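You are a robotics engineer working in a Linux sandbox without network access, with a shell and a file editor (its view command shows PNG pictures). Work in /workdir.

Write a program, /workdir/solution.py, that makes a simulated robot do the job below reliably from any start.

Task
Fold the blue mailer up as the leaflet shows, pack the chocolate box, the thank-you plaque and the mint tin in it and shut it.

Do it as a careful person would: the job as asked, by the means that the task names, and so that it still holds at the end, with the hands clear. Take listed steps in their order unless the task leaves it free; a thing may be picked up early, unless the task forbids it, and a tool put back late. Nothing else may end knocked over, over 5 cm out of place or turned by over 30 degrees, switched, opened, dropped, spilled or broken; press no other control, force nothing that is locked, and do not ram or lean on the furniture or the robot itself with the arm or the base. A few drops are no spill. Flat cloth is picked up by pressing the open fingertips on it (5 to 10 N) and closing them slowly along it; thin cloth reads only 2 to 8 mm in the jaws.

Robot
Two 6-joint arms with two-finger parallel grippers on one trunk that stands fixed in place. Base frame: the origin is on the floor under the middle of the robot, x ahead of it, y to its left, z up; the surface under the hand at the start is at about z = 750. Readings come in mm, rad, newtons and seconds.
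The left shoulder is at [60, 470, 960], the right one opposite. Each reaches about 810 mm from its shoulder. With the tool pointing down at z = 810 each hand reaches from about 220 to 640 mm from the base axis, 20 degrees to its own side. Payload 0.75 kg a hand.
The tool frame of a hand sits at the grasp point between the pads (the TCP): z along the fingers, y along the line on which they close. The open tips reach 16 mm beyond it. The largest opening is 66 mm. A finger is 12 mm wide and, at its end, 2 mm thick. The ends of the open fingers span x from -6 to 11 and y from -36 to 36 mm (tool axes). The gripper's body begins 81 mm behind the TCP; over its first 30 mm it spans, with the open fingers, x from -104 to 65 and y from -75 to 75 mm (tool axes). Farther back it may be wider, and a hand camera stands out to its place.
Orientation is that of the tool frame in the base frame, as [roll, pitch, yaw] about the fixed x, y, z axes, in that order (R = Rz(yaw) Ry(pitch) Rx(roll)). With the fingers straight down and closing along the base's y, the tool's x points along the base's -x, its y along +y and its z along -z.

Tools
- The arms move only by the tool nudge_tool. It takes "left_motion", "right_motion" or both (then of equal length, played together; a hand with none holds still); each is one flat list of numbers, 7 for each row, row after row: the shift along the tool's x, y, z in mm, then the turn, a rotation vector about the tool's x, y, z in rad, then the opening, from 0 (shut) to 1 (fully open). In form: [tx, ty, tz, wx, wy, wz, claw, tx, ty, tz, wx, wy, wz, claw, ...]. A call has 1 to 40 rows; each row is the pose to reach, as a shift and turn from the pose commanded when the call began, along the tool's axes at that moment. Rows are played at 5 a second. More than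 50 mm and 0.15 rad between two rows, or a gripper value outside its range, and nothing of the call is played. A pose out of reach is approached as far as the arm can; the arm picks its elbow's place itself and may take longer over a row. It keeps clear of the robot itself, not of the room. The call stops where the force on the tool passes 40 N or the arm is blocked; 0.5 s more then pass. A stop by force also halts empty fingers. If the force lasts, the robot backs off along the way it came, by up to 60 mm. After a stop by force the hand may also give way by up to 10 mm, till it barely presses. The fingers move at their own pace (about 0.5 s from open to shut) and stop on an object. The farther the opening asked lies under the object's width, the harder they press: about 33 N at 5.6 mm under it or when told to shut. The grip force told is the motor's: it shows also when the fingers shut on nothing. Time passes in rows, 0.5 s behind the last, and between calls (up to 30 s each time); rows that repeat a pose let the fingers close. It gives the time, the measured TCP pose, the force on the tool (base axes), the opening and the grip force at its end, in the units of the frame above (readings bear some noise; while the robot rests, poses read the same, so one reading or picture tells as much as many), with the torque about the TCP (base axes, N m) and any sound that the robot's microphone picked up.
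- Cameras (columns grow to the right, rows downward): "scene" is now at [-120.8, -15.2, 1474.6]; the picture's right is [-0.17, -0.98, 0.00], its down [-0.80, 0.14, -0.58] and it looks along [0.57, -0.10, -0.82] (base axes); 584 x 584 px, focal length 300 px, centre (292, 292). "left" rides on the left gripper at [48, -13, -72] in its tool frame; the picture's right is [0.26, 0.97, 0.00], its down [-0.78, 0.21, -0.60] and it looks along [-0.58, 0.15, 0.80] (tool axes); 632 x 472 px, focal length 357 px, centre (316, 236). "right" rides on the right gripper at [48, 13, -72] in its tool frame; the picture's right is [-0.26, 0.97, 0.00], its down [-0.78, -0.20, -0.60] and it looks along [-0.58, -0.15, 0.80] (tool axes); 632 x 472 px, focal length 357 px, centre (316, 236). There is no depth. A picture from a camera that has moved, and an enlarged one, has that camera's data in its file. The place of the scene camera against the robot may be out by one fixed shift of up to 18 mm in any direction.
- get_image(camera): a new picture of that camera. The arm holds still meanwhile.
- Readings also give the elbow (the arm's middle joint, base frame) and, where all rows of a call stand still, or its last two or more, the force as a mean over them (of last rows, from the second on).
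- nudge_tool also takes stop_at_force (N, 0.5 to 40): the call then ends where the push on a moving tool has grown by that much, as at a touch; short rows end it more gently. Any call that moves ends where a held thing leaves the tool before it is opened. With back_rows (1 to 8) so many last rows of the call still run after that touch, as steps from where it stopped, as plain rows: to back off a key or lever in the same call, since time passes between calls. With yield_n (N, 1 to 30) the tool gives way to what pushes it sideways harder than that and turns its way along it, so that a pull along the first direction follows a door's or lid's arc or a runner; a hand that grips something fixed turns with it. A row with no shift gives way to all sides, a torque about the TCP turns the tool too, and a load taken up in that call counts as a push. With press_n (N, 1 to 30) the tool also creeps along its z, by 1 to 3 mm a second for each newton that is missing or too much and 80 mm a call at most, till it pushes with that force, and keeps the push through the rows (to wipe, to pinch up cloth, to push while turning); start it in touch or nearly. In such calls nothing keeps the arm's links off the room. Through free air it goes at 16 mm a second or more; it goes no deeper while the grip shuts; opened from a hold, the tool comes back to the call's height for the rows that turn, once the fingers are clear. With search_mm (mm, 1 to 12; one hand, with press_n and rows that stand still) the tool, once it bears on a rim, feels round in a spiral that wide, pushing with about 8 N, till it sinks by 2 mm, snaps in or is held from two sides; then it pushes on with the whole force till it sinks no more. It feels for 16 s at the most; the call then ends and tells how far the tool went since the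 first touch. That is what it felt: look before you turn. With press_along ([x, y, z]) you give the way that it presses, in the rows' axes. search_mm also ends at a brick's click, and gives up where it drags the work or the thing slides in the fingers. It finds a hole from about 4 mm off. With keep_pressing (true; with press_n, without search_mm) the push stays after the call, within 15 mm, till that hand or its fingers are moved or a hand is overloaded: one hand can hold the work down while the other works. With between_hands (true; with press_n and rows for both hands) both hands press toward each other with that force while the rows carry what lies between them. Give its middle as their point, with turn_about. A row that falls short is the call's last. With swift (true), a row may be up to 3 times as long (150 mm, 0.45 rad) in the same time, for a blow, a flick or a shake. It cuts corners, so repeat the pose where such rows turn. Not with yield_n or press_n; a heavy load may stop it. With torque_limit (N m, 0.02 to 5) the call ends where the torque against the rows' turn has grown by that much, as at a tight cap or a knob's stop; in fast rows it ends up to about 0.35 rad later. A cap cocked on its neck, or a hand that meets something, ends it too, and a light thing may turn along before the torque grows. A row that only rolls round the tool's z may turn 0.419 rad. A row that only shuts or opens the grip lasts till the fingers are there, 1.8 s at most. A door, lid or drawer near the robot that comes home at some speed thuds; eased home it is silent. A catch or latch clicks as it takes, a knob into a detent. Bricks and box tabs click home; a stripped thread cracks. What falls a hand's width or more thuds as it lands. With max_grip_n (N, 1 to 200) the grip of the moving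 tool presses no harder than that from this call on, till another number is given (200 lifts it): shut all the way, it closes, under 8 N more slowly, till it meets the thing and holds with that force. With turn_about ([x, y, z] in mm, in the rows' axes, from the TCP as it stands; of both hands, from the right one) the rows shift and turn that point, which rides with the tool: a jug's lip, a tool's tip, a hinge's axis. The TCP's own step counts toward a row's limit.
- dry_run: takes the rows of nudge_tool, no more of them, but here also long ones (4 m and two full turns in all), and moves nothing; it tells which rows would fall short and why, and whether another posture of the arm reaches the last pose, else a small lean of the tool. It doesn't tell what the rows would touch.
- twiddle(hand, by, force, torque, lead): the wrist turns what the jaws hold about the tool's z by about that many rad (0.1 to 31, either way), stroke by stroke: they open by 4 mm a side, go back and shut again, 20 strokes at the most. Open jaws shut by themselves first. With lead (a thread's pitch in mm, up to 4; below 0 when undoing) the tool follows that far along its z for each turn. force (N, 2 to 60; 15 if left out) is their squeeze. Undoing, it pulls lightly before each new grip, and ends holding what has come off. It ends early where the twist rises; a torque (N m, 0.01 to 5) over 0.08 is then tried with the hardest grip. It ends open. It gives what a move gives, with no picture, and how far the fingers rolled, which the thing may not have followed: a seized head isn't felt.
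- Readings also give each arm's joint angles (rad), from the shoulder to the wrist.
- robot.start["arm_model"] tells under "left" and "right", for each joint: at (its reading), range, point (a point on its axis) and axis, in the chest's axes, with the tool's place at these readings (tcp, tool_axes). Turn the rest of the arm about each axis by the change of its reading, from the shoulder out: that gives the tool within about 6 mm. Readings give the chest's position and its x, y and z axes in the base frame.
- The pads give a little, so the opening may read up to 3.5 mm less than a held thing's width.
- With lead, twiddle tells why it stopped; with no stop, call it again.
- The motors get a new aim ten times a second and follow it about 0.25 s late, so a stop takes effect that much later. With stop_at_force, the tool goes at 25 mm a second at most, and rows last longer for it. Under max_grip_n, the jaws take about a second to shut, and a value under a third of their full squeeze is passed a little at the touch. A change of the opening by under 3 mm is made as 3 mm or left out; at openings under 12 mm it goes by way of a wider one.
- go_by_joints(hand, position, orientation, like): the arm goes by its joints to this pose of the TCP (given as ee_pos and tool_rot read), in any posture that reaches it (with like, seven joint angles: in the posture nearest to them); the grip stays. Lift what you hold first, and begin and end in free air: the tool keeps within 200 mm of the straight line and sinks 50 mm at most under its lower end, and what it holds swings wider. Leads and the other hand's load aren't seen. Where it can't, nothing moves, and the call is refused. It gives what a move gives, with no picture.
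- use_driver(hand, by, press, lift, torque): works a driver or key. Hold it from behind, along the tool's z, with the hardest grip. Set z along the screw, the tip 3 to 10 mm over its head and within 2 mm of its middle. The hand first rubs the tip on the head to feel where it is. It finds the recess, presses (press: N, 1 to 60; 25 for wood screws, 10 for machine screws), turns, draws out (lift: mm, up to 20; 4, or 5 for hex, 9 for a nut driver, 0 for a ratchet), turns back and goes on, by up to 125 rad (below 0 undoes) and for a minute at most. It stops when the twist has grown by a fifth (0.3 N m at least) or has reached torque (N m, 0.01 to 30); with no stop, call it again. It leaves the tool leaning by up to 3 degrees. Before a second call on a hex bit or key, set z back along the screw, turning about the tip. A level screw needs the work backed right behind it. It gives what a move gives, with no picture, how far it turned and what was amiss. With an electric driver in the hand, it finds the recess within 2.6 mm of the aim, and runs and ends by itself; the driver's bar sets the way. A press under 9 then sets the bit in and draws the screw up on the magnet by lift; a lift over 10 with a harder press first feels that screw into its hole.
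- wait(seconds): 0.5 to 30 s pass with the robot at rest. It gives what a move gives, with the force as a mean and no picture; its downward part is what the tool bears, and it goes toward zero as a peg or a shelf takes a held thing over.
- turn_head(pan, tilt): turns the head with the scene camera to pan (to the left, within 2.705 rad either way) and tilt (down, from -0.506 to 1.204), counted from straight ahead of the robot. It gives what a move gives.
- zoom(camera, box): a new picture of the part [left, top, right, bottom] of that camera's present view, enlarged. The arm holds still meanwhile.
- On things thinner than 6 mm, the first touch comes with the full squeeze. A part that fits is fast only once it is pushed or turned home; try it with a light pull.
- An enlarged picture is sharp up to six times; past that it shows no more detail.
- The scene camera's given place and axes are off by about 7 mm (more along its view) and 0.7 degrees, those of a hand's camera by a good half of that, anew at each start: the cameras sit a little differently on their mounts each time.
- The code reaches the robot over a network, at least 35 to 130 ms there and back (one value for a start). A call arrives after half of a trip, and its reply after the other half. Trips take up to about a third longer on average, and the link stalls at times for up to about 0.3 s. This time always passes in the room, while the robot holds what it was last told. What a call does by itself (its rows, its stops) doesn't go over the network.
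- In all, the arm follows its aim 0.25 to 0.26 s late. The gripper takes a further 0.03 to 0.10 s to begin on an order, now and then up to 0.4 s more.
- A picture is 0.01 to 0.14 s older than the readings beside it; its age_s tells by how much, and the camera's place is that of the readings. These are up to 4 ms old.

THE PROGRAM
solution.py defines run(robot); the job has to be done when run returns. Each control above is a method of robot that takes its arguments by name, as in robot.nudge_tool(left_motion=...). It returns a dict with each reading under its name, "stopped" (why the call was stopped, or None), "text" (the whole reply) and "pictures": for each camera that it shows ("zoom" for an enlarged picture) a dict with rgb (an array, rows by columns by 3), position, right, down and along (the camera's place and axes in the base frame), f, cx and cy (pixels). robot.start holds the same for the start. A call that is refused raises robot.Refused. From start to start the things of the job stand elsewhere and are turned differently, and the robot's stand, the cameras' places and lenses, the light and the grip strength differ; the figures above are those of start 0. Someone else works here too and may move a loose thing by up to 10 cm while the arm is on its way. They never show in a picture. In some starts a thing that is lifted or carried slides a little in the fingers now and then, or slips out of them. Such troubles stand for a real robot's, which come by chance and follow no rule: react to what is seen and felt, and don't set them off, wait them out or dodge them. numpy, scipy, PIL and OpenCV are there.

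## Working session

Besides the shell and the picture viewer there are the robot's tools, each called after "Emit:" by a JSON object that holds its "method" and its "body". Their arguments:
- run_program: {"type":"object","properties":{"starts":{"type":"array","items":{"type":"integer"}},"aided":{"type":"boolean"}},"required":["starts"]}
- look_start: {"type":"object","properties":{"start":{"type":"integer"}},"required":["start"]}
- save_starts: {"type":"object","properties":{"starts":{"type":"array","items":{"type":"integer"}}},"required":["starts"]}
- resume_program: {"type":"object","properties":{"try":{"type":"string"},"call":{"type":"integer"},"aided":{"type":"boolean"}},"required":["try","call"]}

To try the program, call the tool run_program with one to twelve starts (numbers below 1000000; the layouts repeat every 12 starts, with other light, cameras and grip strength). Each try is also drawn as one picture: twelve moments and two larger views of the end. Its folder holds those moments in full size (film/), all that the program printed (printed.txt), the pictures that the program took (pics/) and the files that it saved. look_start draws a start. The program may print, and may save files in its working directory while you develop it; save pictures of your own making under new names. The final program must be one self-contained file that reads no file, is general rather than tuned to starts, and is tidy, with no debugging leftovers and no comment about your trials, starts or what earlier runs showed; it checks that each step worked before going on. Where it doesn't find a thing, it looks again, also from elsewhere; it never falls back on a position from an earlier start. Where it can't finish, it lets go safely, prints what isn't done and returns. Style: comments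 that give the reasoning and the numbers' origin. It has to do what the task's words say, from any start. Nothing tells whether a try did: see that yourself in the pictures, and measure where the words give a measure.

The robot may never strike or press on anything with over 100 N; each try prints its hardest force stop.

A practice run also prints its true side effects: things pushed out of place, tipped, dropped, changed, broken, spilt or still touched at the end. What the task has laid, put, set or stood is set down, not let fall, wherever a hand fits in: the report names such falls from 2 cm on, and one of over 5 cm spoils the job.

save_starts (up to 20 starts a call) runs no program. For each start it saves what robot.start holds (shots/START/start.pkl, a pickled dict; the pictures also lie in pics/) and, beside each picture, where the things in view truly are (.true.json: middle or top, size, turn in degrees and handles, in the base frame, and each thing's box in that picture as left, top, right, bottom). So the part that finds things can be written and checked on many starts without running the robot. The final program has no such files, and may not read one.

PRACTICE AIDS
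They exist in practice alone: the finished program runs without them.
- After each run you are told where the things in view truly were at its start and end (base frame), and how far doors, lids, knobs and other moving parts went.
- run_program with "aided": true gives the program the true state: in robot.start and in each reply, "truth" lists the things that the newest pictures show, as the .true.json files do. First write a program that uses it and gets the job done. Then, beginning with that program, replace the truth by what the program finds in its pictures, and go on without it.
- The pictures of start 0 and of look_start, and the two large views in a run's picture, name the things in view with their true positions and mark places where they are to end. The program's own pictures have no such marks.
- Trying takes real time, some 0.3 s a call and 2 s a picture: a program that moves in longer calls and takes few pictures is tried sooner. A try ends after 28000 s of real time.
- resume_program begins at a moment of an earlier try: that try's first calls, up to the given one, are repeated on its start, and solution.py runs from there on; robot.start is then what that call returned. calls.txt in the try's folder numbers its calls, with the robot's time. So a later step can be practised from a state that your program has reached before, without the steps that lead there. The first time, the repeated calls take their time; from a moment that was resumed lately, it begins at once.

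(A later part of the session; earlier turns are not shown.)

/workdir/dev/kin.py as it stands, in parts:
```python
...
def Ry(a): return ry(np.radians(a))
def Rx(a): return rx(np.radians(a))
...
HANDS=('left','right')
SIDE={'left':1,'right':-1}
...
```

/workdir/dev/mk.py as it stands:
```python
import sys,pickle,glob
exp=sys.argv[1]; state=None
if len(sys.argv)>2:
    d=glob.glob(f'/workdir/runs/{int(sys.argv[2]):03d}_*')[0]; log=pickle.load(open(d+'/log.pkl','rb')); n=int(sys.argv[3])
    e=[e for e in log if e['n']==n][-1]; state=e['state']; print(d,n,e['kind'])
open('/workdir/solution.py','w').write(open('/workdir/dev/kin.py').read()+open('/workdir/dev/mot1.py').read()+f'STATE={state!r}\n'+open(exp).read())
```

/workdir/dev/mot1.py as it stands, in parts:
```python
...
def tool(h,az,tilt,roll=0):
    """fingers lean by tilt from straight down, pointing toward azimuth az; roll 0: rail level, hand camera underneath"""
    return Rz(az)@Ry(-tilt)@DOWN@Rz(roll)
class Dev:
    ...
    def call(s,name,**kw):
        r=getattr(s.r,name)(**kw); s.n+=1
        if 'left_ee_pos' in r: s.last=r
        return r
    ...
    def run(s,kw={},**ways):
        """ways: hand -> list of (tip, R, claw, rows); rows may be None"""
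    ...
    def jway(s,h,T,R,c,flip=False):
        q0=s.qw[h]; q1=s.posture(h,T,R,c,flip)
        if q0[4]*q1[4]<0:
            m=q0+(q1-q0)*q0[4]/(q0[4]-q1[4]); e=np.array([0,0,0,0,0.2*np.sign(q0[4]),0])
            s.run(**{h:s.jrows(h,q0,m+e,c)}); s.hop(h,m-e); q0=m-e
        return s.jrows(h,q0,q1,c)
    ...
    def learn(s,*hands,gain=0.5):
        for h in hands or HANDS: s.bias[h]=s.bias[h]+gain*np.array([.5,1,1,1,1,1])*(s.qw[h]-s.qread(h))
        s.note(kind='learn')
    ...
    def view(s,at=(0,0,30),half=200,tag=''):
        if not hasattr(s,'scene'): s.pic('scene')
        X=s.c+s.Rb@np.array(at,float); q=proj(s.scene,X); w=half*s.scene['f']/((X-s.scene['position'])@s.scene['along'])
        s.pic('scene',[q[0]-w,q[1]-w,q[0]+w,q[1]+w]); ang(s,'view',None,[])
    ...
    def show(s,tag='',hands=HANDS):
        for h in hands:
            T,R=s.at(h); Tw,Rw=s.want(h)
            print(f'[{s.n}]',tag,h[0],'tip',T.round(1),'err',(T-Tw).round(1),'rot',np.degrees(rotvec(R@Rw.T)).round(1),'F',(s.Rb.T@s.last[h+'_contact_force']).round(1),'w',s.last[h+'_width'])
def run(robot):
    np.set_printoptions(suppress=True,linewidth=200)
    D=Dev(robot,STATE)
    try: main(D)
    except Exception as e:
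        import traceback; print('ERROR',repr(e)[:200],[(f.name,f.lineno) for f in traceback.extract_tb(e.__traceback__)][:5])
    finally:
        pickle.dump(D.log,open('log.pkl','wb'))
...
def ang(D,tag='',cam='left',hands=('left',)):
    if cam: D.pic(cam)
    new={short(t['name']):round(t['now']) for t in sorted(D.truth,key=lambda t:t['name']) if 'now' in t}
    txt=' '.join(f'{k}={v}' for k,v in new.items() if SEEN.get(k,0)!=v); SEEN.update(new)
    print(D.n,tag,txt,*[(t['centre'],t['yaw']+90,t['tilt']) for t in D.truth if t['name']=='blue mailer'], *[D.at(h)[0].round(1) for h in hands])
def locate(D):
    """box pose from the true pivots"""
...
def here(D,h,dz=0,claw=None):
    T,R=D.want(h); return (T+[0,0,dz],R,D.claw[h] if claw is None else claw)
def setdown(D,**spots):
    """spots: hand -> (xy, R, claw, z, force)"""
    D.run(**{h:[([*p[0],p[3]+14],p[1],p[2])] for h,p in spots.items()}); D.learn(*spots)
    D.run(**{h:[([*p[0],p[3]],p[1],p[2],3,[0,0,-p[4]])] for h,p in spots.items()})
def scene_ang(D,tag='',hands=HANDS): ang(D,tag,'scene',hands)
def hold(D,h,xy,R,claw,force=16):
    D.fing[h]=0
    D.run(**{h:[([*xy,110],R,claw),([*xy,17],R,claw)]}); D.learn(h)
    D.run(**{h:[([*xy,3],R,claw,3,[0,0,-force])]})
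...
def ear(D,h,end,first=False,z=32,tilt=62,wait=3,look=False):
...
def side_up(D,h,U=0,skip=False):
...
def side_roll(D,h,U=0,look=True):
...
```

```bash
cd /workdir; cat >> dev/mot1.py <<'E'
def front_wall(D,V=30,top=152):
    h='right'
    RH=tool('left',-75,40,-90); HP=[36,84]
    D.run(left=[here(D,'left',50),([-50,120,70],None,0)],right=[([100,-230,130],None,1)])
    D.fing[h]=1; RF=lambda lean,t=12:Rx(lean)@tool(h,0,t,-90)
    D.run(left=D.jway('left',[-10,110,45],RH,0),right=D.jway(h,[-120,-130,90],RF(8),1))
    D.run(right=[([-138,V,40],RF(8),1)],left=[([*HP,30],RH,0)]); D.learn()
    setdown(D,left=(HP,RH,0,3,16),right=((-138,V),RF(8),1,0.6,1)); D.show()
    def arc(a,r,Fr=0,Ft=0,n=1,off=0.4):
        lean=np.interp(a,[50,100],[8,20]); c=np.interp(a,[90,130],[1,0.4])
        a=np.radians(a); e=np.array([-np.cos(a),0,np.sin(a)]); t=np.array([np.sin(a),0,np.cos(a)])
        return (np.array([-56.5,V,1.4])+r*e-off*t,RF(lean),c,n,-Fr*e+Ft*t)
    Ft=lambda a,r:0.26*np.radians(min(a,0.45*a+6))/r*1000
    D.run(right=[arc(0,74,6,-1,4)],left=[([*HP,3],RH,0,4,[-3,-1,-16])]); D.show('poke')
    D.run(right=[arc(a,74,6,1+Ft(a,74)) for a in (3,6,9,12,16,20,25,30,35,40,45,50)]); ang(D,'up',h,HANDS)
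    D.run(right=[arc(48,90,n=2),arc(10,84,n=3),arc(10,60,n=2)]+[arc(a,60,0,Ft(a,60),2 if a<50 else 1,off=1.4) for a in range(20,131,10)])
    D.run(right=[arc(a,60,0,Ft(a,60),1,1.4) for a in np.linspace(136,top-4,3)]); D.call('wait',seconds=7); D.show(); D.view([-20,30,50],200)
    D.run(right=[arc(a,60,0,max(0,(a-88)/13),1,1.4) for a in range(140,59,-10)]+[([-95,V,110],None,1),([-95,-150,110],None,1)],left=[([*HP,3],RH,0,9,[0,0,-16])]); scene_ang(D)
    D.run(left=[here(D,'left',30),([0,110,110],None,0)]); locate(D)
E
cat > /tmp/e.py <<'E'
def main(D):
    front_wall(D); D.view([0,0,50],250)
E
python3 dev/mk.py /tmp/e.py 34 59
```

```text
/workdir/runs/034_start2 59 locate
```

Emit:
{"method": "resume_program", "body": {"try": "034_start2", "call": 59, "aided": true}}

```text
start 2: the program ran to its end; ended at 241 s after 18 calls; force stops 0; side effects: none; picture: runs/035_start2/film.png
truly, at the start (base frame, mm): blue mailer middle [346.0, -65.0, 751.0], turned -74.0 degrees; chocolate box middle [434.0, 375.0, 758.0], turned -63.0 degrees; blue mailer inside top [350.0, -64.0, 753.0], turned -74.0 degrees; thank-you plaque middle [287.0, -351.0, 758.0], turned -83.0 degrees; mint tin middle [449.0, -361.0, 758.0], turned -79.0 degrees; blue mailer left outer wall middle [309.0, 66.0, 751.0], turned to -0.0 degrees (shut 90.0, open 0.0); blue mailer left back ear middle [402.0, 76.0, 751.0], turned to 0.0 degrees (shut 90.0, open 0.0); blue mailer right inner wall middle [405.0, -274.0, 751.0], turned to 0.0 degrees (shut 90.0, open 0.0); blue mailer left wall top middle [297.0, 105.0, 751.0], turned to 0.0 degrees (shut 90.0, open 0.0); blue mailer back wall middle [436.0, -39.0, 751.0], turned to -0.0 degrees (shut 90.0, open 0.0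); blue mailer right wall top middle [394.0, -235.0, 751.0], turned to 0.0 degrees (shut 90.0, open 0.0); blue mailer left inner wall middle [286.0, 144.0, 751.0], turned to 0.0 degrees (shut 90.0, open 0.0); blue mailer left front ear middle [224.0, 25.0, 751.0], turned to -0.0 degrees (shut 90.0, open 0.0); blue mailer left lid wing middle [493.0, 96.0, 751.0], turned to 0.0 degrees (shut 90.0, open 0.0); blue mailer front wall middle [256.0, -91.0, 751.0], turned to -0.0 degrees (shut 90.0, open 0.0); blue mailer right outer wall middle [383.0, -196.0, 751.0], turned to -0.0 degrees (shut 90.0, open 0.0)
truly, at the end (base frame, mm): blue mailer middle [393.0, -29.0, 751.0], turned -85.0 degrees; chocolate box middle [434.0, 375.0, 758.0], turned -63.0 degrees; blue mailer inside top [397.0, -29.0, 753.0], turned -85.0 degrees; thank-you plaque middle [287.0, -351.0, 758.0], turned -83.0 degrees; mint tin middle [449.0, -361.0, 758.0], turned -79.0 degrees; blue mailer left lid wing middle [489.0, 94.0, 869.0], turned to 0.2 degrees (shut 90.0, open 0.0); blue mailer right front ear middle [339.0, -154.0, 787.0], turned to -12.4 degrees (shut 90.0, open 0.0); blue mailer left back ear middle [451.0, 96.0, 786.0], turned to -7.1 degrees (shut 90.0, open 0.0); blue mailer left front ear middle [320.0, 85.0, 787.0], turned to -12.4 degrees (shut 90.0, open 0.0); blue mailer left outer wall middle [382.0, 106.0, 752.0], turned to 0.0 degrees (shut 90.0, open 0.0); blue mailer left wall top middle [379.0, 147.0, 752.0], turned to 0.3 degrees (shut 90.0, open 0.0); blue mailer left inner wall middle [376.0, 187.0, 752.0], turned to -0.0 degrees (shut 90.0, open 0.0); blue mailer lid middle [499.0, -21.0, 869.0], turned to -21.1 degrees (shut 90.0, open 0.0); blue mailer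 back wall middle [459.0, -24.0, 788.0], turned to 76.0 degrees (shut 90.0, open 0.0); blue mailer front wall middle [335.0, -34.0, 789.0], turned to 86.7 degrees (shut 90.0, open 0.0); blue mailer right outer wall middle [404.0, -165.0, 752.0], turned to 0.0 degrees (shut 90.0, open 0.0)
truly, parts that move: blue mailer left outer wall turns from 90 (shut) to 0 (open) degrees: -0 at the start, -0 to 0.1 on the way, 0 at the end; blue mailer left back ear turns from 90 (shut) to 0 (open) degrees: 0 at the start, -18.1 to 0 on the way, -7.1 at the end; blue mailer right inner wall turns from 90 (shut) to 0 (open) degrees: 0 at the start, -0.1 to 0 on the way, -0.1 at the end; blue mailer left wall top turns from 90 (shut) to 0 (open) degrees: 0 at the start, 0 to 0.4 on the way, 0.3 at the end; blue mailer back wall turns from 90 (shut) to 0 (open) degrees: -0 at the start, -0 to 143.2 on the way, 76 at the end; blue mailer right wall top turns from 90 (shut) to 0 (open) degrees: 0 at the start, 0 to 0.3 on the way, 0.2 at the end; blue mailer left inner wall turns from 90 (shut) to 0 (open) degrees: 0 at the start, 0 to 0 on the way, -0 at the end; blue mailer left front ear turns from 90 (shut) to 0 (open) degrees: -0 at the start, -27.9 to 0.1 on the way, -12.4 at the end
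[64]  l tip [34.8 84.4  3.3] err [-1.2  0.4  0.3] rot [ 0.9 -1.4 -1.9] F [-4.5  5.5 22.2] w 0.0
[64]  r tip [-138.9   27.3    1.3] err [-0.9 -2.7  0.7] rot [-0.5 -0.1  0.7] F [-2.4 -3.3 11.6] w 66.0
[65] poke l tip [35.1 84.3  3.2] err [-0.9  0.3  0.2] rot [ 0.9 -1.4 -1.8] F [ 0.8  4.6 20.2] w 0.0
[65] poke r tip [-130.4   28.9    1.7] err [ 0.1 -1.1  0.7] rot [-0.6 -0.9  1.6] F [-15.6 -11.7   5.9] w 66.0
67 up bw=78 fw=50 lbe=-7 lid=-21 ([390.0, -28.0, 751.0], 1.0, 0) [37.5 85.4  3.3] [-100.2   25.8   58.4]
[70]  l tip [37.5 84.8  3.3] err [1.5 0.8 0.3] rot [ 1.  -1.4 -1.7] F [ 0.8  4.2 19.6] w 0.0
[70]  r tip [ 4.6 26.3 38.1] err [10.9 -3.7  3.7] rot [-0.3 -1.1  0.1] F [-7.5 -7.3 10.2] w 26.4
72 view bw=76 fw=147 lfe=-28 rbe=-5 rfe=-28 ([394.0, -30.0, 751.0], 4.0, 0)
74  fw=87 lfe=-12 rfe=-12 ([395.0, -31.0, 751.0], 4.0, 0) [37.9 84.3  3.4] [ -96.4 -148.7  112.9]
76 box [393.2 -29.2] 4.6 bw=76 fw=87 lbe=-7 lfe=-12 lid=-21 rfe=-12
77 view  ([393.0, -29.0, 751.0], 5.0, 0)
```

```bash
cd /workdir; for r in 026 027 028; do echo "== $r"; sed -n '/^def main/,$p' runs/${r}_start2/solution.py; [ $r != 028 ] && cut -c1-170 runs/${r}_start2/printed.txt; done
```

```text
== 026
def main(D):
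    locate(D)
    D.fing={'left':0,'right':0}
    RH=tool('right',0,0,180)
    D.run(left=[([0,190,110],None,0)],right=D.jway('right',[0,-120,130],RH,1))
    for h in HANDS: D.hop(h,D.qw[h])
    hold(D,'right',(-34,-10),RH,1); D.show('hold',['right']); scene_ang(D)
    ear(D,'left',-1,True,look=True); D.show('hold',['right'])
    D.run(right=[here(D,'right',15)]); locate(D); RH=tool('right',0,8,180)
    D.run(right=[([42,-10,18],RH,1)]); D.run(right=[([42,-10,3],RH,1,3,[0,0,-16])]); scene_ang(D)
    ear(D,'left',1,look=True); D.show('hold',['right'])
    D.view([0,0,50],230); locate(D)
68 box [381.6 -22. ] 1.0 bw=60 fw=81 lbe=-5 lfe=-23 lwing=-2 lid=-21 rfe=-23
70 hop left 0.9 [-0.1  0.2  0.8 -0.3 -0.4  0.3]
71 hop right 0.8 [ 0.   0.3 -0.  -0.  -0.  -0. ]
[73] hold r tip [-36.5 -13.1   3.3] err [-2.5 -3.1  0.3] rot [-0.8 -0.2  0.8] F [-3.  -3.9 31.3] w 64.5
74  bw=60 fw=78 lbe=-5 lfe=-23 lwing=-2 rbe=-1 rfe=-23 ([382.0, -21.0, 751.0], 1.0, 0) [ -3.6 192.3 104.4] [-36.5 -13.1   3.3]
76 hop left 1.3 [-0.   0.3  0.3 -1.4  0.7  1.4]
[79] peg l tip [-39.3 125.8  29.6] err [ 1.2 -0.2 -2.4] rot [0.1 0.3 0.2] F [-5.9  3.7  4.9] w 19.8
80  bw=60 fw=78 lbe=-5 lfe=47 rbe=-1 rfe=-23 ([383.0, -20.0, 751.0], 1.0, 0)
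[81] peg l tip [-41.1  58.1  30. ] err [ 1.4  0.1 -2. ] rot [0.2 0.  0.1] F [-4.9  7.7  4.9] w 26.7
[82]  box [383.0, -20.0, 751.0] 1.0 tilt 0 bw=60 fw=78 lbe=-5 lfe=155 liw=-0 low=0 lwt=0 rbe=-1 rfe=-23 row=0 rwt=0
[84] pinch l tip [-54.9  55.3  29.5] err [-1.4 -2.7 -2.5] rot [ 0.1 -2.4 -1.5] F [-3.6  1.1  3.2] w 10.2
[85]  box [384.0, -21.0, 751.0] 0.0 tilt 0 bw=61 fw=79 lbe=-5 lfe=172 liw=-0 low=0 lwt=0 rbe=-1 rfe=-23 row=0 rwt=0
87 ear bw=61 fw=78 lbe=-5 lfe=100 rbe=-1 rfe=-23 ([384.0, -21.0, 751.0], 0.0, 0) [ -9.3 163.7  29.3]
[87] hold r tip [-34.7 -13.    3.4] err [-0.7 -3.   0.4] rot [-0.7 -0.3  0.2] F [-4.6 -5.3 26.4] w 65.4
ERROR Refused('row 1 steps farther than a row can; nothing moved') [('run', 181), ('main', 243), ('run', 122), ('call', 76), ('call', 67)]
== 027
def main(D):
    D.run(right=[here(D,'right',15)]); locate(D); RH=tool('right',0,8,180)
    D.run(right=[([42,-10,18],RH,1)]); D.run(right=[([42,-10,3],RH,1,3,[0,0,-16])]); scene_ang(D)
    ear(D,'left',1,look=True); D.show('hold',['right'])
    D.view([0,0,50],230); locate(D)
89 box [384.4 -20.6] 0.5 bw=61 fw=78 lbe=-5 lfe=99 rbe=-1 rfe=-23
92  bw=61 fw=78 lbe=-5 lfe=99 lid=-20 rbe=-1 rfe=-23 ([384.0, -21.0, 751.0], 0.0, 0) [-15.2 162.5  29.9] [ 42.5 -12.7   3.5]
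[94] peg l tip [ 40.8 128.7  29.1] err [ 0.3  2.7 -2.9] rot [ 0.3 -0.1  0. ] F [ 6.3 -0.5 -4.4] w 19.5
95  bw=79 fw=78 lbe=39 lfe=99 lwing=-1 lid=-21 rbe=-1 ([384.0, -21.0, 751.0], 0.0, 0)
[96] peg l tip [49.9 67.7 25.8] err [ 7.4  9.7 -6.2] rot [0.5 1.4 1.7] F [-8.7 12.4  2.2] w 26.4
[97]  box [385.0, -20.0, 751.0] 0.0 tilt 0 bw=72 fw=78 lbe=154 lfe=99 liw=-0 lwing=5 low=0 lwt=0 lid=-20 rbe=-1 row=0
[99] pinch l tip [58.  65.1 25.6] err [ 4.5  7.1 -6.4] rot [0.4 1.8 1.5] F [-6.6  7.5  3.8] w 7.1
[100]  box [386.0, -21.0, 751.0] 0.0 tilt 0 bw=82 fw=78 lbe=172 lfe=99 lwing=1 low=0 lwt=0 lid=-30 rbe=-1 rfe=-23 row=0
102 ear bw=76 fw=78 lbe=100 lfe=99 lwing=1 lid=-20 rbe=-1 ([387.0, -20.0, 751.0], -1.0, 0) [  9.5 166.4  29.7]
[102] hold r tip [ 44.7 -13.5   3.3] err [ 2.7 -3.5  0.3] rot [-0.1  0.1 -1.3] F [-2.3 -4.2 23.5] w 65.4
[103]  box [387.0, -20.0, 751.0] -1.0 tilt 0 bw=76 fw=78 lbe=100 lfe=99 liw=-0 lwing=1 low=0 lwt=0 lid=-20 rbe=-1 row=0
104 box [386.8 -20.4] -0.6 bw=76 fw=78 lbe=100 lfe=99 lwing=1 lid=-20 rbe=-1
== 028
def main(D):
    D.fing['right']=0
    RH=tool('right',90,12,180)
    D.run(right=[here(D,'right',20),([0,-20,110],None,1),([-30,-130,140],tool('right',0,0,180),1)],left=[([0,220,110],None,1)])
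    D.run(right=D.jway('right',[-30,-130,140],RH,1)); D.qs()
    hold(D,'right',(-3,-55),RH,1); scene_ang(D,'hold')
    side_up(D,'left')
    side_roll(D,'left')
    D.run(left=[([0,104,33],None,0.5,2),([0,104,110],None,0.5)]); D.view([0,80,60],150); locate(D)
```

```bash
cd /workdir; cat > /tmp/e.py <<'E'
def main(D):
    D.fing={'left':0,'right':0}
    RH=tool('right',0,0,180)
    D.run(left=[([0,190,110],None,0)],right=D.jway('right',[0,-120,130],RH,1))
    hold(D,'right',(-34,-10),RH,1); scene_ang(D)
    ear(D,'left',-1,True); D.show('hold',['right'])
    D.run(right=[here(D,'right',15)]); locate(D); RH=tool('right',0,8,180)
    D.run(right=[([42,-10,18],RH,1)]); D.run(right=[([42,-10,3],RH,1,3,[0,0,-16])]); scene_ang(D)
    ear(D,'left',1); D.show('hold',['right'])
    RH=tool('right',90,10,180)
    D.run(right=[here(D,'right',20),([0,-20,110],None,1),([-30,-130,140],tool('right',0,0,180),1)],left=[([0,220,110],None,1)]); locate(D)
    D.run(right=D.jway('right',[-30,-130,140],RH,0))
    hold(D,'right',(-10,-48),RH,0); scene_ang(D,'hold')
    side_up(D,'left')
    side_roll(D,'left')
    D.run(left=[([0,104,33],None,0.5,2),([0,104,110],None,0.5)]); D.view([0,80,60],150)
E
python3 dev/mk.py /tmp/e.py 35 77
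```

```text
/workdir/runs/035_start2 77 pic
```

Emit:
{"method": "resume_program", "body": {"try": "035_start2", "call": 77, "aided": true}}

```text
start 2: the program ran to its end; ended at 334 s after 64 calls; force stops 0; side effects: gift box is still touched; gift box left inner is still touched; picture: runs/036_start2/film.png
truly, at the start (base frame, mm): blue mailer middle [346.0, -65.0, 751.0], turned -74.0 degrees; chocolate box middle [434.0, 375.0, 758.0], turned -63.0 degrees; blue mailer inside top [350.0, -64.0, 753.0], turned -74.0 degrees; thank-you plaque middle [287.0, -351.0, 758.0], turned -83.0 degrees; mint tin middle [449.0, -361.0, 758.0], turned -79.0 degrees; blue mailer left outer wall middle [309.0, 66.0, 751.0], turned to -0.0 degrees (shut 90.0, open 0.0); blue mailer left back ear middle [402.0, 76.0, 751.0], turned to 0.0 degrees (shut 90.0, open 0.0); blue mailer right inner wall middle [405.0, -274.0, 751.0], turned to 0.0 degrees (shut 90.0, open 0.0); blue mailer left wall top middle [297.0, 105.0, 751.0], turned to 0.0 degrees (shut 90.0, open 0.0); blue mailer back wall middle [436.0, -39.0, 751.0], turned to -0.0 degrees (shut 90.0, open 0.0); blue mailer right wall top middle [394.0, -235.0, 751.0], turned to 0.0 degrees (shut 90.0, open 0.0); blue mailer left inner wall middle [286.0, 144.0, 751.0], turned to 0.0 degrees (shut 90.0, open 0.0); blue mailer left front ear middle [224.0, 25.0, 751.0], turned to -0.0 degrees (shut 90.0, open 0.0); blue mailer left lid wing middle [493.0, 96.0, 751.0], turned to 0.0 degrees (shut 90.0, open 0.0); blue mailer front wall middle [256.0, -91.0, 751.0], turned to -0.0 degrees (shut 90.0, open 0.0); blue mailer right outer wall middle [383.0, -196.0, 751.0], turned to -0.0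 degrees (shut 90.0, open 0.0)
truly, at the end (base frame, mm): blue mailer middle [398.0, -29.0, 751.0], turned -87.0 degrees; chocolate box middle [434.0, 375.0, 758.0], turned -63.0 degrees; blue mailer inside top [402.0, -29.0, 753.0], turned -87.0 degrees; thank-you plaque middle [287.0, -351.0, 758.0], turned -83.0 degrees; mint tin middle [449.0, -361.0, 758.0], turned -79.0 degrees; blue mailer left inner wall middle [394.0, 61.0, 841.0], turned to 0.7 degrees (shut 90.0, open 0.0); blue mailer left wall top middle [392.0, 96.0, 822.0], turned to 85.0 degrees (shut 90.0, open 0.0); blue mailer right outer wall middle [404.0, -165.0, 751.0], turned to 0.0 degrees (shut 90.0, open 0.0); blue mailer front wall middle [328.0, -33.0, 786.0], turned to 69.5 degrees (shut 90.0, open 0.0); blue mailer right front ear middle [329.0, -152.0, 783.0], turned to -11.8 degrees (shut 90.0, open 0.0); blue mailer left front ear middle [348.0, 60.0, 794.0], turned to 97.4 degrees (shut 90.0, open 0.0); blue mailer left outer wall middle [393.0, 84.0, 786.0], turned to 66.0 degrees (shut 90.0, open 0.0); blue mailer left back ear middle [449.0, 63.0, 795.0], turned to 100.6 degrees (shut 90.0, open 0.0); blue mailer back wall middle [474.0, -26.0, 783.0], turned to 57.5 degrees (shut 90.0, open 0.0); blue mailer right back ear middle [481.0, -146.0, 781.0], turned to -5.2 degrees (shut 90.0, open 0.0); blue mailer right wall top middle [406.0, -206.0, 752.0], turned to 0.1 degrees (shut 90.0, open 0.0)
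truly, parts that move: blue mailer left outer wall turns from 90 (shut) to 0 (open) degrees: -0 at the start, -0.1 to 106.1 on the way, 66 at the end; blue mailer left back ear turns from 90 (shut) to 0 (open) degrees: 0 at the start, -7.1 to 172 on the way, 100.6 at the end; blue mailer right inner wall turns from 90 (shut) to 0 (open) degrees: 0 at the start, -0.1 to 0 on the way, -0.1 at the end; blue mailer left wall top turns from 90 (shut) to 0 (open) degrees: 0 at the start, 0 to 135 on the way, 85 at the end; blue mailer back wall turns from 90 (shut) to 0 (open) degrees: -0 at the start, -0 to 82.4 on the way, 57.5 at the end; blue mailer right wall top turns from 90 (shut) to 0 (open) degrees: 0 at the start, 0 to 0.2 on the way, 0.1 at the end; blue mailer left inner wall turns from 90 (shut) to 0 (open) degrees: 0 at the start, -19.4 to 43.5 on the way, 0.7 at the end; blue mailer left front ear turns from 90 (shut) to 0 (open) degrees: -0 at the start, -27.9 to 163.7 on the way, 97.4 at the end
 -29.0, 751.0], 5.0, 0) [ -0.9 189.2 112.4] [-36.5 -12.1   3.2]
83 hop left 1.3 [-0.1  0.3  0.2 -0.6  0.6  0.7]
[89] pinch l tip [-53.6  58.4  29.1] err [-0.1  0.4 -2.9] rot [ 0.4 -1.8 -1.2] F [-4.7  5.8  4. ] w 14.9
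91 ear fw=79 lfe=95 ([394.0, -29.0, 751.0], 4.0, 0) [ -8.4 166.3  30.3]
[91] hold r tip [-35.3 -12.    3.4] err [-1.3 -2.   0.4] rot [-0.6  0.1  0.3] F [-5.2 -5.6 24.9] w 65.4
93 box [394.  -29.2] 4.1 bw=75 fw=79 lbe=-7 lfe=95 rbe=-5 rfe=-12
96  lid=-21 ([394.0, -29.0, 751.0], 4.0, 0) [-11.8 166.3  30.6] [ 42.4 -12.3   3.3]
[101] pinch l tip [59.7 65.9 26.1] err [ 6.2  7.9 -5.9] rot [0.8 1.9 1.6] F [-8.5 13.7  4.9] w 6.8
103 ear bw=80 lbe=100 lwing=1 lid=-22 ([398.0, -29.0, 751.0], 3.0, 0) [  8.6 166.4  30.3]
[103] hold r tip [ 45.3 -13.8   3.3] err [ 3.3 -3.8  0.3] rot [-0.2  0.1 -1.4] F [-2.6 -3.4 21.9] w 65.7
105 box [396.7 -30. ] 2.7 lbe=100 lfe=95 lwing=1 rbe=-5 rfe=-12 rwing=19
109 hold  ([397.0, -30.0, 751.0], 3.0, 0) [-11.  221.7 110.2] [-13.2 -53.1   3.2]
111 hop left 1.2 [-0.   0.3  0.  -0.6  0.1  0.8]
[114] down l tip [ -4.  259.7   0.5] err [-4.   0.7 -0.1] rot [0.2 0.5 0. ] F [-5.5  2.9  9.9] w 65.1
[115] poke l tip [ -1.2 252.7   0.8] err [-1.2  1.2 -0.2] rot [-0.2  0.8  1.3] F [-10.4  17.7  10.1] w 66.0
117 up bw=79 liw=44 lwt=11 ([397.0, -30.0, 751.0], 3.0, 0) [  0.2 223.4  61. ]
119 under liw=17 low=1 lwt=0 ([397.0, -30.0, 751.0], 3.0, 0) [  1.3 215.5   5.1]
121 raised liw=25 low=84 lwt=5 ([398.0, -30.0, 751.0], 3.0, 0) [  0.6 102.7  98.8]
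123  lbe=119 lfe=118 liw=19 low=94 lwt=4 ([398.0, -30.0, 751.0], 3.0, 0) [11.7 93.1 83. ]
125 t62 bw=78 fw=78 lbe=136 lfe=136 low=97 ([398.0, -30.0, 751.0], 3.0, 0) [ 5.3 89.6 82.5]
127 t48 bw=75 fw=76 lbe=141 lfe=141 liw=24 low=99 lwt=7 ([398.0, -30.0, 751.0], 3.0, 0) [ 2.  86.2 82.4]
129 t34 bw=73 fw=74 lbe=134 lfe=134 liw=34 lwt=11 ([398.0, -30.0, 751.0], 3.0, 0) [ 2.  85.8 82.7]
131 t20 bw=72 fw=72 liw=39 low=100 lwt=20 ([398.0, -30.0, 751.0], 3.0, 0) [ 2.  83.4 82.4]
132 view  ([398.0, -30.0, 751.0], 3.0, 0)
134 t0 bw=70 fw=71 lbe=131 liw=10 low=101 lwt=76 ([398.0, -30.0, 751.0], 3.0, 0) [ 2.1 78.7 78.1]
136 w22 bw=67 fw=68 lbe=153 lfe=154 liw=-13 low=104 lwt=114 ([398.0, -30.0, 751.0], 3.0, 0) [ 2.1 71.8 73.5]
[138] shut l tip [ 1.7 73.8 69.3] err [  1.7 -26.7  36.3] rot [-4.4 -3.1 -1.9] F [  2.4 -11.5  21.5] w 4.7
139 view bw=53 fw=66 lbe=154 lfe=162 liw=-12 lwt=135 ([398.0, -30.0, 751.0], 3.0, 0)
141 view bw=58 fw=70 lbe=101 lfe=98 liw=1 low=66 lwt=85 ([398.0, -29.0, 751.0], 3.0, 0)
```

```bash
cd /workdir; cat >> dev/mot1.py <<'E'
def side_under(D,h,U=0,stand=False):
    s=SIDE[h]; D.fing[h]=s; RT=lambda t:tool(h,-90*s,t,-90*s)
    def arc(piv,a,r,t,Fr=0,Ft=0,n=1,off=0.4,c=1):
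        a=np.radians(a); e=np.array([0,s*np.cos(a),np.sin(a)]); k=np.array([0,-s*np.sin(a),np.cos(a)])
        return (np.array([U,s*piv,1.4])+r*e-off*k,RT(t),c,n,-Fr*e+Ft*k)
    D.run(**{h:D.jway(h,[U,s*259,70],RT(20),1)})
    if stand:
        D.run(**{h:[([-90,s*170,100],None,0),([-90,s*70,62],None,0),([-60,s*70,62],None,0,4,[1,0,0]),([-90,s*70,62],None,0,3),([-90,s*170,100],None,0),([U,s*259,70],None,1)]}); scene_ang(D,'stood',[h])
    setdown(D,**{h:((U,s*259),RT(20),1,0.6,1)})
    D.run(**{h:[arc(176.7,0,74.8,20,5,-1,4)]+[arc(176.7,a,74.8,20,5,1.2) for a in (3,6,9,12,16,20,25,30,35,40,45,50)]}); ang(D,'up',h,[h])
    D.run(**{h:[arc(176.7,46,92,20,n=2),arc(176.7,12,95,45,n=4,c=0.5),([U,s*264,9],RT(56),0,3)]}); D.learn(h)
    D.fing[h]=-s
    D.run(**{h:[([U,s*216,6],RT(56),0,4)]+[arc(98.1,a,np.interp(a,[0,60,88],[117,104,99]),np.interp(a,[10,90],[56,62]),0,1,2 if a<30 else 1,1.4,0) for a in (10,20,30,40,50,60,70,80,88)]}); scene_ang(D,'raised',[h])
def side_roll(D,h,U=0,look=True):
    s=SIDE[h]; D.fing[h]=-s; RT=lambda t:Ry(-np.interp(t,[0,55],[18,0]))@tool(h,-90*s,t,-90*s)
    def at(B,C,a,t,w,F=None,n=2):
        B,P=np.radians([B,B+C]); d=lambda x:np.array([0,-s*np.sin(x),np.cos(x)]); k=d(P+np.pi/2)
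        T=np.array([U,s*98.1,76.6])+6.8*d(B)+a*d(P)-1.4*k
        if w is None: w=(100.5-s*T[1])/np.cos(np.radians(t))
        return (T,RT(t),w/66,n,k*(100/(a+6) if F is None else F))
    D.run(**{h:[at(8,22,17,60,10,2),at(25,25,17,54,25),at(45,25,18,45,38)]}); scene_ang(D,'70',[h])
    D.run(**{h:[at(65,25,20,34,40),at(85,27,24,20,36)]}); scene_ang(D,'112',[h])
    D.run(**{h:[at(90,40,28,10,None,2),at(90,55,31,4,None,1)]}); scene_ang(D,'145',[h])
    D.run(**{h:[at(90,70,34,0,None,0)]}); scene_ang(D,'160',[h])
    T=at(90,90,36,0,0)[0]
    D.run(**{h:[(T-[0,s*2,0],RT(0),6/66,3)]}); D.call('wait',seconds=1); D.show('shut',[h]); D.view([0,s*80,60],150)
E
cat > /tmp/e.py <<'E'
def main(D):
    side_under(D,'left',stand=True)
    side_roll(D,'left')
    D.run(left=[([0,78,40],None,0.5,2),([0,78,110],None,0.5),([0,200,130],None,0.5)]); D.view([0,80,60],150)
E
python3 dev/mk.py /tmp/e.py 36 109
```

```text
/workdir/runs/036_start2 109 pic
```

Emit:
{"method": "resume_program", "body": {"try": "036_start2", "call": 109, "aided": true}}

```text
start 2: the program ran to its end; ended at 321 s after 11 calls; force stops 1, the hardest at 40 N; side effects: gift box is still touched; picture: runs/037_start2/film.png
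truly, at the start (base frame, mm): blue mailer middle [346.0, -65.0, 751.0], turned -74.0 degrees; chocolate box middle [434.0, 375.0, 758.0], turned -63.0 degrees; blue mailer inside top [350.0, -64.0, 753.0], turned -74.0 degrees; thank-you plaque middle [287.0, -351.0, 758.0], turned -83.0 degrees; mint tin middle [449.0, -361.0, 758.0], turned -79.0 degrees; blue mailer left outer wall middle [309.0, 66.0, 751.0], turned to -0.0 degrees (shut 90.0, open 0.0); blue mailer left back ear middle [402.0, 76.0, 751.0], turned to 0.0 degrees (shut 90.0, open 0.0); blue mailer right inner wall middle [405.0, -274.0, 751.0], turned to 0.0 degrees (shut 90.0, open 0.0); blue mailer left wall top middle [297.0, 105.0, 751.0], turned to 0.0 degrees (shut 90.0, open 0.0); blue mailer back wall middle [436.0, -39.0, 751.0], turned to -0.0 degrees (shut 90.0, open 0.0); blue mailer right wall top middle [394.0, -235.0, 751.0], turned to 0.0 degrees (shut 90.0, open 0.0); blue mailer left inner wall middle [286.0, 144.0, 751.0], turned to 0.0 degrees (shut 90.0, open 0.0); blue mailer left front ear middle [224.0, 25.0, 751.0], turned to -0.0 degrees (shut 90.0, open 0.0); blue mailer left lid wing middle [493.0, 96.0, 751.0], turned to 0.0 degrees (shut 90.0, open 0.0); blue mailer front wall middle [256.0, -91.0, 751.0], turned to -0.0 degrees (shut 90.0, open 0.0); blue mailer right outer wall middle [383.0, -196.0, 751.0], turned to -0.0 degrees (shut 90.0, open 0.0)
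truly, at the end (base frame, mm): blue mailer middle [398.0, -29.0, 751.0], turned -87.0 degrees; chocolate box middle [434.0, 375.0, 758.0], turned -63.0 degrees; blue mailer inside top [402.0, -29.0, 753.0], turned -87.0 degrees; thank-you plaque middle [287.0, -351.0, 758.0], turned -83.0 degrees; mint tin middle [449.0, -361.0, 758.0], turned -79.0 degrees; blue mailer left inner wall middle [388.0, 186.0, 762.0], turned to 17.5 degrees (shut 90.0, open 0.0); blue mailer front wall middle [340.0, -32.0, 789.0], turned to 87.1 degrees (shut 90.0, open 0.0); blue mailer right outer wall middle [404.0, -165.0, 752.0], turned to 0.0 degrees (shut 90.0, open 0.0); blue mailer right front ear middle [340.0, -152.0, 787.0], turned to -12.4 degrees (shut 90.0, open 0.0); blue mailer back wall middle [462.0, -26.0, 788.0], turned to 78.7 degrees (shut 90.0, open 0.0); blue mailer left wall top middle [390.0, 147.0, 752.0], turned to -0.8 degrees (shut 90.0, open 0.0); blue mailer right back ear middle [469.0, -146.0, 786.0], turned to -5.2 degrees (shut 90.0, open 0.0); blue mailer right wall top middle [406.0, -206.0, 752.0], turned to 0.1 degrees (shut 90.0, open 0.0); blue mailer left outer wall middle [392.0, 107.0, 752.0], turned to 0.1 degrees (shut 90.0, open 0.0); blue mailer left front ear middle [361.0, 62.0, 789.0], turned to 94.8 degrees (shut 90.0, open 0.0); blue mailer right inner wall middle [408.0, -246.0, 752.0], turned to -0.1 degrees (shut 90.0, open 0.0)
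truly, parts that move: blue mailer left outer wall turns from 90 (shut) to 0 (open) degrees: -0 at the start, -0.1 to 0.1 on the way, 0.1 at the end; blue mailer left back ear turns from 90 (shut) to 0 (open) degrees: 0 at the start, -7.1 to 172 on the way, 99.8 at the end; blue mailer right inner wall turns from 90 (shut) to 0 (open) degrees: 0 at the start, -0.1 to 0 on the way, -0.1 at the end; blue mailer left wall top turns from 90 (shut) to 0 (open) degrees: 0 at the start, -0.8 to 9.7 on the way, -0.8 at the end; blue mailer back wall turns from 90 (shut) to 0 (open) degrees: -0 at the start, -0 to 82.4 on the way, 78.7 at the end; blue mailer right wall top turns from 90 (shut) to 0 (open) degrees: 0 at the start, 0 to 0.2 on the way, 0.1 at the end; blue mailer left inner wall turns from 90 (shut) to 0 (open) degrees: 0 at the start, -0.1 to 45.4 on the way, 17.5 at the end; blue mailer left front ear turns from 90 (shut) to 0 (open) degrees: -0 at the start, -12.4 to 163.7 on the way, 94.8 at the end
111 hop left 1.2 [-0.   0.3  0.  -0.6  0.1  0.8]
114 stood bw=79 fw=87 lfe=95 lwing=1 rbe=-5 rfe=-12 ([397.0, -30.0, 751.0], 3.0, 0) [ -1.2 259.9  69.8]
118 up lbe=100 liw=45 lwt=10 ([397.0, -30.0, 751.0], 3.0, 0) [ -1.1 223.2  61.1]
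STOPPED stopped in row 3 (left hand): the force on the tool passed its limit at 40 N (the readings are from after the stop); the commanded pose is now the measured one
ERROR RuntimeError('stopped') [('run', 191), ('main', 320), ('side_under', 304), ('run', 139)]
```

```bash
cd /workdir; python3 - <<'E'
s=open('dev/mot1.py').read()
a=s.index("    D.run(**{h:[arc(176.7,46,92,20,n=2),arc(176.7,12,95,45,n=4,c=0.5)"); b=s.index("def side_roll",a)
s=s[:a]+'''    side_raise(D,h,U)
def side_raise(D,h,U=0):
    s=SIDE[h]; RT=lambda t:tool(h,-90*s,t,-90*s)
    def arc(piv,a,r,t,Fr=0,Ft=0,n=1,off=0.4,c=1):
        a=np.radians(a); e=np.array([0,s*np.cos(a),np.sin(a)]); k=np.array([0,-s*np.sin(a),np.cos(a)])
        return (np.array([U,s*piv,1.4])+r*e-off*k,RT(t),c,n,-Fr*e+Ft*k)
    D.run(**{h:[arc(176.7,46,92,20,n=2),([U,s*330,60],RT(30),1)]})
    D.fing[h]=-s
    D.run(**{h:[([U,s*266,30],RT(44),0,4),([U,s*264,7],RT(44),0,2)]}); D.learn(h)
    D.run(**{h:[([U,s*240,6],RT(44),0,3)]+[arc(98.1,a,np.interp(a,[2,12,24,40,60,90],[141,136,126,112,101,98]),np.interp(a,[2,12,24,90],[44,58,66,62]),0,0.8,2 if a<30 else 1,1.4,0) for a in (6,12,18,24,32,40,50,60,70,80,88,93)]}); scene_ang(D,'raised',[h])
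'''+s[b:]
open('dev/mot1.py','w').write(s)
E
cat > /tmp/e.py <<'E'
def main(D):
    side_raise(D,'left')
    side_roll(D,'left')
    D.run(left=[([0,78,40],None,0.5,2),([0,78,110],None,0.5),([0,200,130],None,0.5)]); D.view([0,80,60],150)
E
python3 dev/mk.py /tmp/e.py 37 118
```

```text
/workdir/runs/037_start2 118 pic
```

Emit:
{"method": "resume_program", "body": {"try": "037_start2", "call": 118, "aided": true}}

```text
start 2: the program ran to its end; ended at 333 s after 11 calls; force stops 0; side effects: gift box is still touched; gift box left side is still touched; gift box left inner is still touched; picture: runs/038_start2/film.png
truly, at the start (base frame, mm): blue mailer middle [346.0, -65.0, 751.0], turned -74.0 degrees; chocolate box middle [434.0, 375.0, 758.0], turned -63.0 degrees; blue mailer inside top [350.0, -64.0, 753.0], turned -74.0 degrees; thank-you plaque middle [287.0, -351.0, 758.0], turned -83.0 degrees; mint tin middle [449.0, -361.0, 758.0], turned -79.0 degrees; blue mailer left outer wall middle [309.0, 66.0, 751.0], turned to -0.0 degrees (shut 90.0, open 0.0); blue mailer left back ear middle [402.0, 76.0, 751.0], turned to 0.0 degrees (shut 90.0, open 0.0); blue mailer right inner wall middle [405.0, -274.0, 751.0], turned to 0.0 degrees (shut 90.0, open 0.0); blue mailer left wall top middle [297.0, 105.0, 751.0], turned to 0.0 degrees (shut 90.0, open 0.0); blue mailer back wall middle [436.0, -39.0, 751.0], turned to -0.0 degrees (shut 90.0, open 0.0); blue mailer right wall top middle [394.0, -235.0, 751.0], turned to 0.0 degrees (shut 90.0, open 0.0); blue mailer left inner wall middle [286.0, 144.0, 751.0], turned to 0.0 degrees (shut 90.0, open 0.0); blue mailer left front ear middle [224.0, 25.0, 751.0], turned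 to -0.0 degrees (shut 90.0, open 0.0); blue mailer left lid wing middle [493.0, 96.0, 751.0], turned to 0.0 degrees (shut 90.0, open 0.0); blue mailer front wall middle [256.0, -91.0, 751.0], turned to -0.0 degrees (shut 90.0, open 0.0); blue mailer right outer wall middle [383.0, -196.0, 751.0], turned to -0.0 degrees (shut 90.0, open 0.0)
truly, at the end (base frame, mm): blue mailer middle [399.0, -30.0, 751.0], turned -88.0 degrees; chocolate box middle [434.0, 375.0, 758.0], turned -63.0 degrees; blue mailer inside top [403.0, -29.0, 753.0], turned -88.0 degrees; thank-you plaque middle [287.0, -351.0, 758.0], turned -83.0 degrees; mint tin middle [449.0, -361.0, 758.0], turned -79.0 degrees; blue mailer left inner wall middle [396.0, 51.0, 798.0], turned to 125.6 degrees (shut 90.0, open 0.0); blue mailer left wall top middle [395.0, 66.0, 829.0], turned to 33.3 degrees (shut 90.0, open 0.0); blue mailer left outer wall middle [395.0, 69.0, 789.0], turned to 90.3 degrees (shut 90.0, open 0.0); blue mailer left front ear middle [362.0, 64.0, 789.0], turned to 91.0 degrees (shut 90.0, open 0.0); blue mailer left back ear middle [433.0, 67.0, 792.0], turned to 90.0 degrees (shut 90.0, open 0.0); blue mailer front wall middle [340.0, -32.0, 789.0], turned to 86.7 degrees (shut 90.0, open 0.0); blue mailer right outer wall middle [404.0, -165.0, 752.0], turned to 0.0 degrees (shut 90.0, open 0.0); blue mailer right front ear middle [339.0, -152.0, 787.0], turned to -12.4 degrees (shut 90.0, open 0.0); blue mailer back wall middle [462.0, -27.0, 789.0], turned to 79.3 degrees (shut 90.0, open 0.0); blue mailer right back ear middle [469.0, -147.0, 787.0], turned to -5.2 degrees (shut 90.0, open 0.0); blue mailer right wall top middle [406.0, -206.0, 752.0], turned to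 0.1 degrees (shut 90.0, open 0.0)
truly, parts that move: blue mailer left outer wall turns from 90 (shut) to 0 (open) degrees: -0 at the start, -0.1 to 90.9 on the way, 90.3 at the end; blue mailer left back ear turns from 90 (shut) to 0 (open) degrees: 0 at the start, 0 to 99.9 on the way, 90 at the end; blue mailer right inner wall turns from 90 (shut) to 0 (open) degrees: 0 at the start, -0.1 to 0 on the way, -0.1 at the end; blue mailer left wall top turns from 90 (shut) to 0 (open) degrees: 0 at the start, -0.8 to 33.3 on the way, 33.3 at the end; blue mailer back wall turns from 90 (shut) to 0 (open) degrees: -0 at the start, -0 to 79.5 on the way, 79.3 at the end; blue mailer right wall top turns from 90 (shut) to 0 (open) degrees: 0 at the start, 0 to 0.1 on the way, 0.1 at the end; blue mailer left inner wall turns from 90 (shut) to 0 (open) degrees: 0 at the start, -0.1 to 129.4 on the way, 125.6 at the end; blue mailer left front ear turns from 90 (shut) to 0 (open) degrees: -0 at the start, -0 to 105.5 on the way, 91 at the end
122 raised bw=79 fw=87 lbe=100 lfe=95 liw=26 lwing=1 low=88 lwt=5 rbe=-5 rfe=-12 ([398.0, -30.0, 751.0], 2.0, 0) [-0.  94.9 99.6]
124 70 lfe=104 liw=42 low=91 lwt=16 ([398.0, -30.0, 751.0], 2.0, 0) [-0.3 75.  98.6]
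126 112 lbe=89 lfe=95 liw=110 low=87 lwt=21 ([398.0, -30.0, 751.0], 2.0, 0) [-1.7 73.5 64.6]
128 145 lbe=90 lfe=93 liw=129 low=90 lwt=18 ([398.0, -30.0, 751.0], 2.0, 0) [-1.  73.4 50.7]
STOPPED stopped in row 2 (left hand): the held thing left the tool; the commanded pose is now the measured one
ERROR RuntimeError('stopped') [('run', 191), ('main', 328), ('side_roll', 322), ('run', 139)]
```

```bash
cd /workdir; cat > /tmp/e.py <<'E'
def main(D):
    h='left'; s=1; D.fing[h]=0; R=Ry(-18)@tool(h,-90,0,-90); kw={'max_grip_n':200}
    D.show('',[h]); scene_ang(D,'',[h])
    D.run(kw,left=[([0,92,48],R,14/66,3,[0,0,-1])]); scene_ang(D,'w14',[h]); D.show('',[h])
    D.run(kw,left=[([0,94.7,46],R,5/66,3,[0,0,-3])]); scene_ang(D,'w5',[h]); D.show('',[h])
    D.run(kw,left=[([0,94.7,40],R,5/66,3,[0,0,-12])]); scene_ang(D,'down',[h]); D.show('',[h]); print(D.last['text'][-200:])
    D.run(kw,left=[([0,94.7,34],R,5/66,3,[0,0,-20])]); scene_ang(D,'down',[h]); D.show('',[h]); D.view([0,70,50],120)
    D.run(kw,left=[([0,94.7,40],R,0.5,3),([0,94.7,110],R,0.5),([0,200,130],None,0.5)]); D.view([0,70,50],120)
E
python3 dev/mk.py /tmp/e.py 38 129
```

```text
/workdir/runs/038_start2 129 stop
```

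Emit:
{"method": "resume_program", "body": {"try": "038_start2", "call": 129, "aided": true}}

```text
start 2: the program ran to its end; ended at 342 s after 12 calls; force stops 0; side effects: none; picture: runs/039_start2/film.png
truly, at the start (base frame, mm): blue mailer middle [346.0, -65.0, 751.0], turned -74.0 degrees; chocolate box middle [434.0, 375.0, 758.0], turned -63.0 degrees; blue mailer inside top [350.0, -64.0, 753.0], turned -74.0 degrees; thank-you plaque middle [287.0, -351.0, 758.0], turned -83.0 degrees; mint tin middle [449.0, -361.0, 758.0], turned -79.0 degrees; blue mailer left outer wall middle [309.0, 66.0, 751.0], turned to -0.0 degrees (shut 90.0, open 0.0); blue mailer left back ear middle [402.0, 76.0, 751.0], turned to 0.0 degrees (shut 90.0, open 0.0); blue mailer right inner wall middle [405.0, -274.0, 751.0], turned to 0.0 degrees (shut 90.0, open 0.0); blue mailer left wall top middle [297.0, 105.0, 751.0], turned to 0.0 degrees (shut 90.0, open 0.0); blue mailer back wall middle [436.0, -39.0, 751.0], turned to -0.0 degrees (shut 90.0, open 0.0); blue mailer right wall top middle [394.0, -235.0, 751.0], turned to 0.0 degrees (shut 90.0, open 0.0); blue mailer left inner wall middle [286.0, 144.0, 751.0], turned to 0.0 degrees (shut 90.0, open 0.0); blue mailer left front ear middle [224.0, 25.0, 751.0], turned to -0.0 degrees (shut 90.0, open 0.0); blue mailer left lid wing middle [493.0, 96.0, 751.0], turned to 0.0 degrees (shut 90.0, open 0.0); blue mailer front wall middle [256.0, -91.0, 751.0], turned to -0.0 degrees (shut 90.0, open 0.0); blue mailer right outer wall middle [383.0, -196.0, 751.0], turned to -0.0 degrees (shut 90.0, open 0.0)
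truly, at the end (base frame, mm): blue mailer middle [401.0, -21.0, 751.0], turned -90.0 degrees; chocolate box middle [434.0, 375.0, 758.0], turned -63.0 degrees; blue mailer inside top [405.0, -21.0, 753.0], turned -90.0 degrees; thank-you plaque middle [287.0, -351.0, 758.0], turned -83.0 degrees; mint tin middle [449.0, -361.0, 758.0], turned -79.0 degrees; blue mailer right outer wall middle [402.0, -157.0, 752.0], turned to 0.3 degrees (shut 90.0, open 0.0); blue mailer right front ear middle [338.0, -141.0, 787.0], turned to -12.4 degrees (shut 90.0, open 0.0); blue mailer front wall middle [342.0, -21.0, 789.0], turned to 86.7 degrees (shut 90.0, open 0.0); blue mailer right back ear middle [468.0, -140.0, 786.0], turned to -5.3 degrees (shut 90.0, open 0.0); blue mailer left wall top middle [400.0, 126.0, 813.0], turned to 29.6 degrees (shut 90.0, open 0.0); blue mailer left inner wall middle [400.0, 93.0, 833.0], turned to 72.8 degrees (shut 90.0, open 0.0); blue mailer back wall middle [465.0, -20.0, 788.0], turned to 78.1 degrees (shut 90.0, open 0.0); blue mailer right wall top middle [402.0, -198.0, 752.0], turned to 0.1 degrees (shut 90.0, open 0.0); blue mailer left outer wall middle [400.0, 101.0, 781.0], turned to 50.7 degrees (shut 90.0, open 0.0); blue mailer left lid wing middle [502.0, 95.0, 870.0], turned to 1.1 degrees (shut 90.0, open 0.0); blue mailer left front ear middle [367.0, 74.0, 789.0], turned to 90.1 degrees (shut 90.0, open 0.0)
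truly, parts that move: blue mailer left outer wall turns from 90 (shut) to 0 (open) degrees: -0 at the start, -0.1 to 90.9 on the way, 50.7 at the end; blue mailer left back ear turns from 90 (shut) to 0 (open) degrees: 0 at the start, 0 to 99.8 on the way, 90 at the end; blue mailer right inner wall turns from 90 (shut) to 0 (open) degrees: 0 at the start, -0.1 to 0 on the way, -0.1 at the end; blue mailer left wall top turns from 90 (shut) to 0 (open) degrees: 0 at the start, -0.8 to 58.8 on the way, 29.6 at the end; blue mailer back wall turns from 90 (shut) to 0 (open) degrees: -0 at the start, -0 to 80 on the way, 78.1 at the end; blue mailer right wall top turns from 90 (shut) to 0 (open) degrees: 0 at the start, 0 to 0.1 on the way, 0.1 at the end; blue mailer left inner wall turns from 90 (shut) to 0 (open) degrees: 0 at the start, 0 to 129.4 on the way, 72.8 at the end; blue mailer left front ear turns from 90 (shut) to 0 (open) degrees: -0 at the start, -0 to 105.5 on the way, 90.1 at the end
[129]  l tip [-0.1 89.2 45.5] err [0.2 0.  0.1] rot [0.  0.1 0. ] F [ 1.2 -0.8  0.3] w 21.1
130  bw=79 fw=87 lbe=90 lfe=91 liw=126 low=90 lwt=33 rbe=-5 rfe=-12 ([399.0, -30.0, 751.0], 2.0, 0) [-0.1 89.2 45.5]
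132 w14 liw=123 lwt=45 ([400.0, -30.0, 752.0], 2.0, 0) [ 1.1 91.9 46.7]
[132]  l tip [ 1.1 91.9 46.7] err [ 1.1 -0.1 -1.3] rot [-0.2  0.2  0.2] F [ 4.3 -5.6 -5.8] w 14.9
134 w5 bw=80 lfe=90 lwt=55 ([399.0, -29.0, 752.0], 3.0, 0) [-0.7 95.  45.7]
[134]  l tip [-0.7 95.  45.7] err [-0.7  0.3 -0.3] rot [-0.3  0.5  0. ] F [ 3.1 -3.6 -3.9] w 8.7
136 down liw=122 lwt=57 ([399.0, -29.0, 751.0], 3.0, 0) [-0.7 95.  45. ]
[136]  l tip [-0.7 95.  45. ] err [-0.7  0.3  5. ] rot [-0.5  0.6  0.3] F [-1.1  2.6 21.2] w 8.4
]
left joints allow a turn about the tool's z of: [4.189, -1.745]
chest position: [-0.3, 0.0, 960.1]
chest axes: [[1.0, 0.0, 0.0003], [0.0, 1.0, 0.0], [-0.0003, 0.0, 1.0]]
head pan, tilt: [0.0, 0.948]
138 down liw=121 lwt=59 ([399.0, -29.0, 752.0], 3.0, 0) [-1.1 95.2 38.2]
[138]  l tip [-1.1 95.2 38.2] err [-1.1  0.5  4.2] rot [-0.8  1.1  0.9] F [-1.1  3.3 22.9] w 8.7
139 view  ([399.0, -29.0, 752.0], 3.0, 0)
141 view bw=78 liw=73 lwing=1 low=51 lwt=30 ([401.0, -21.0, 751.0], 0.0, 0)
```

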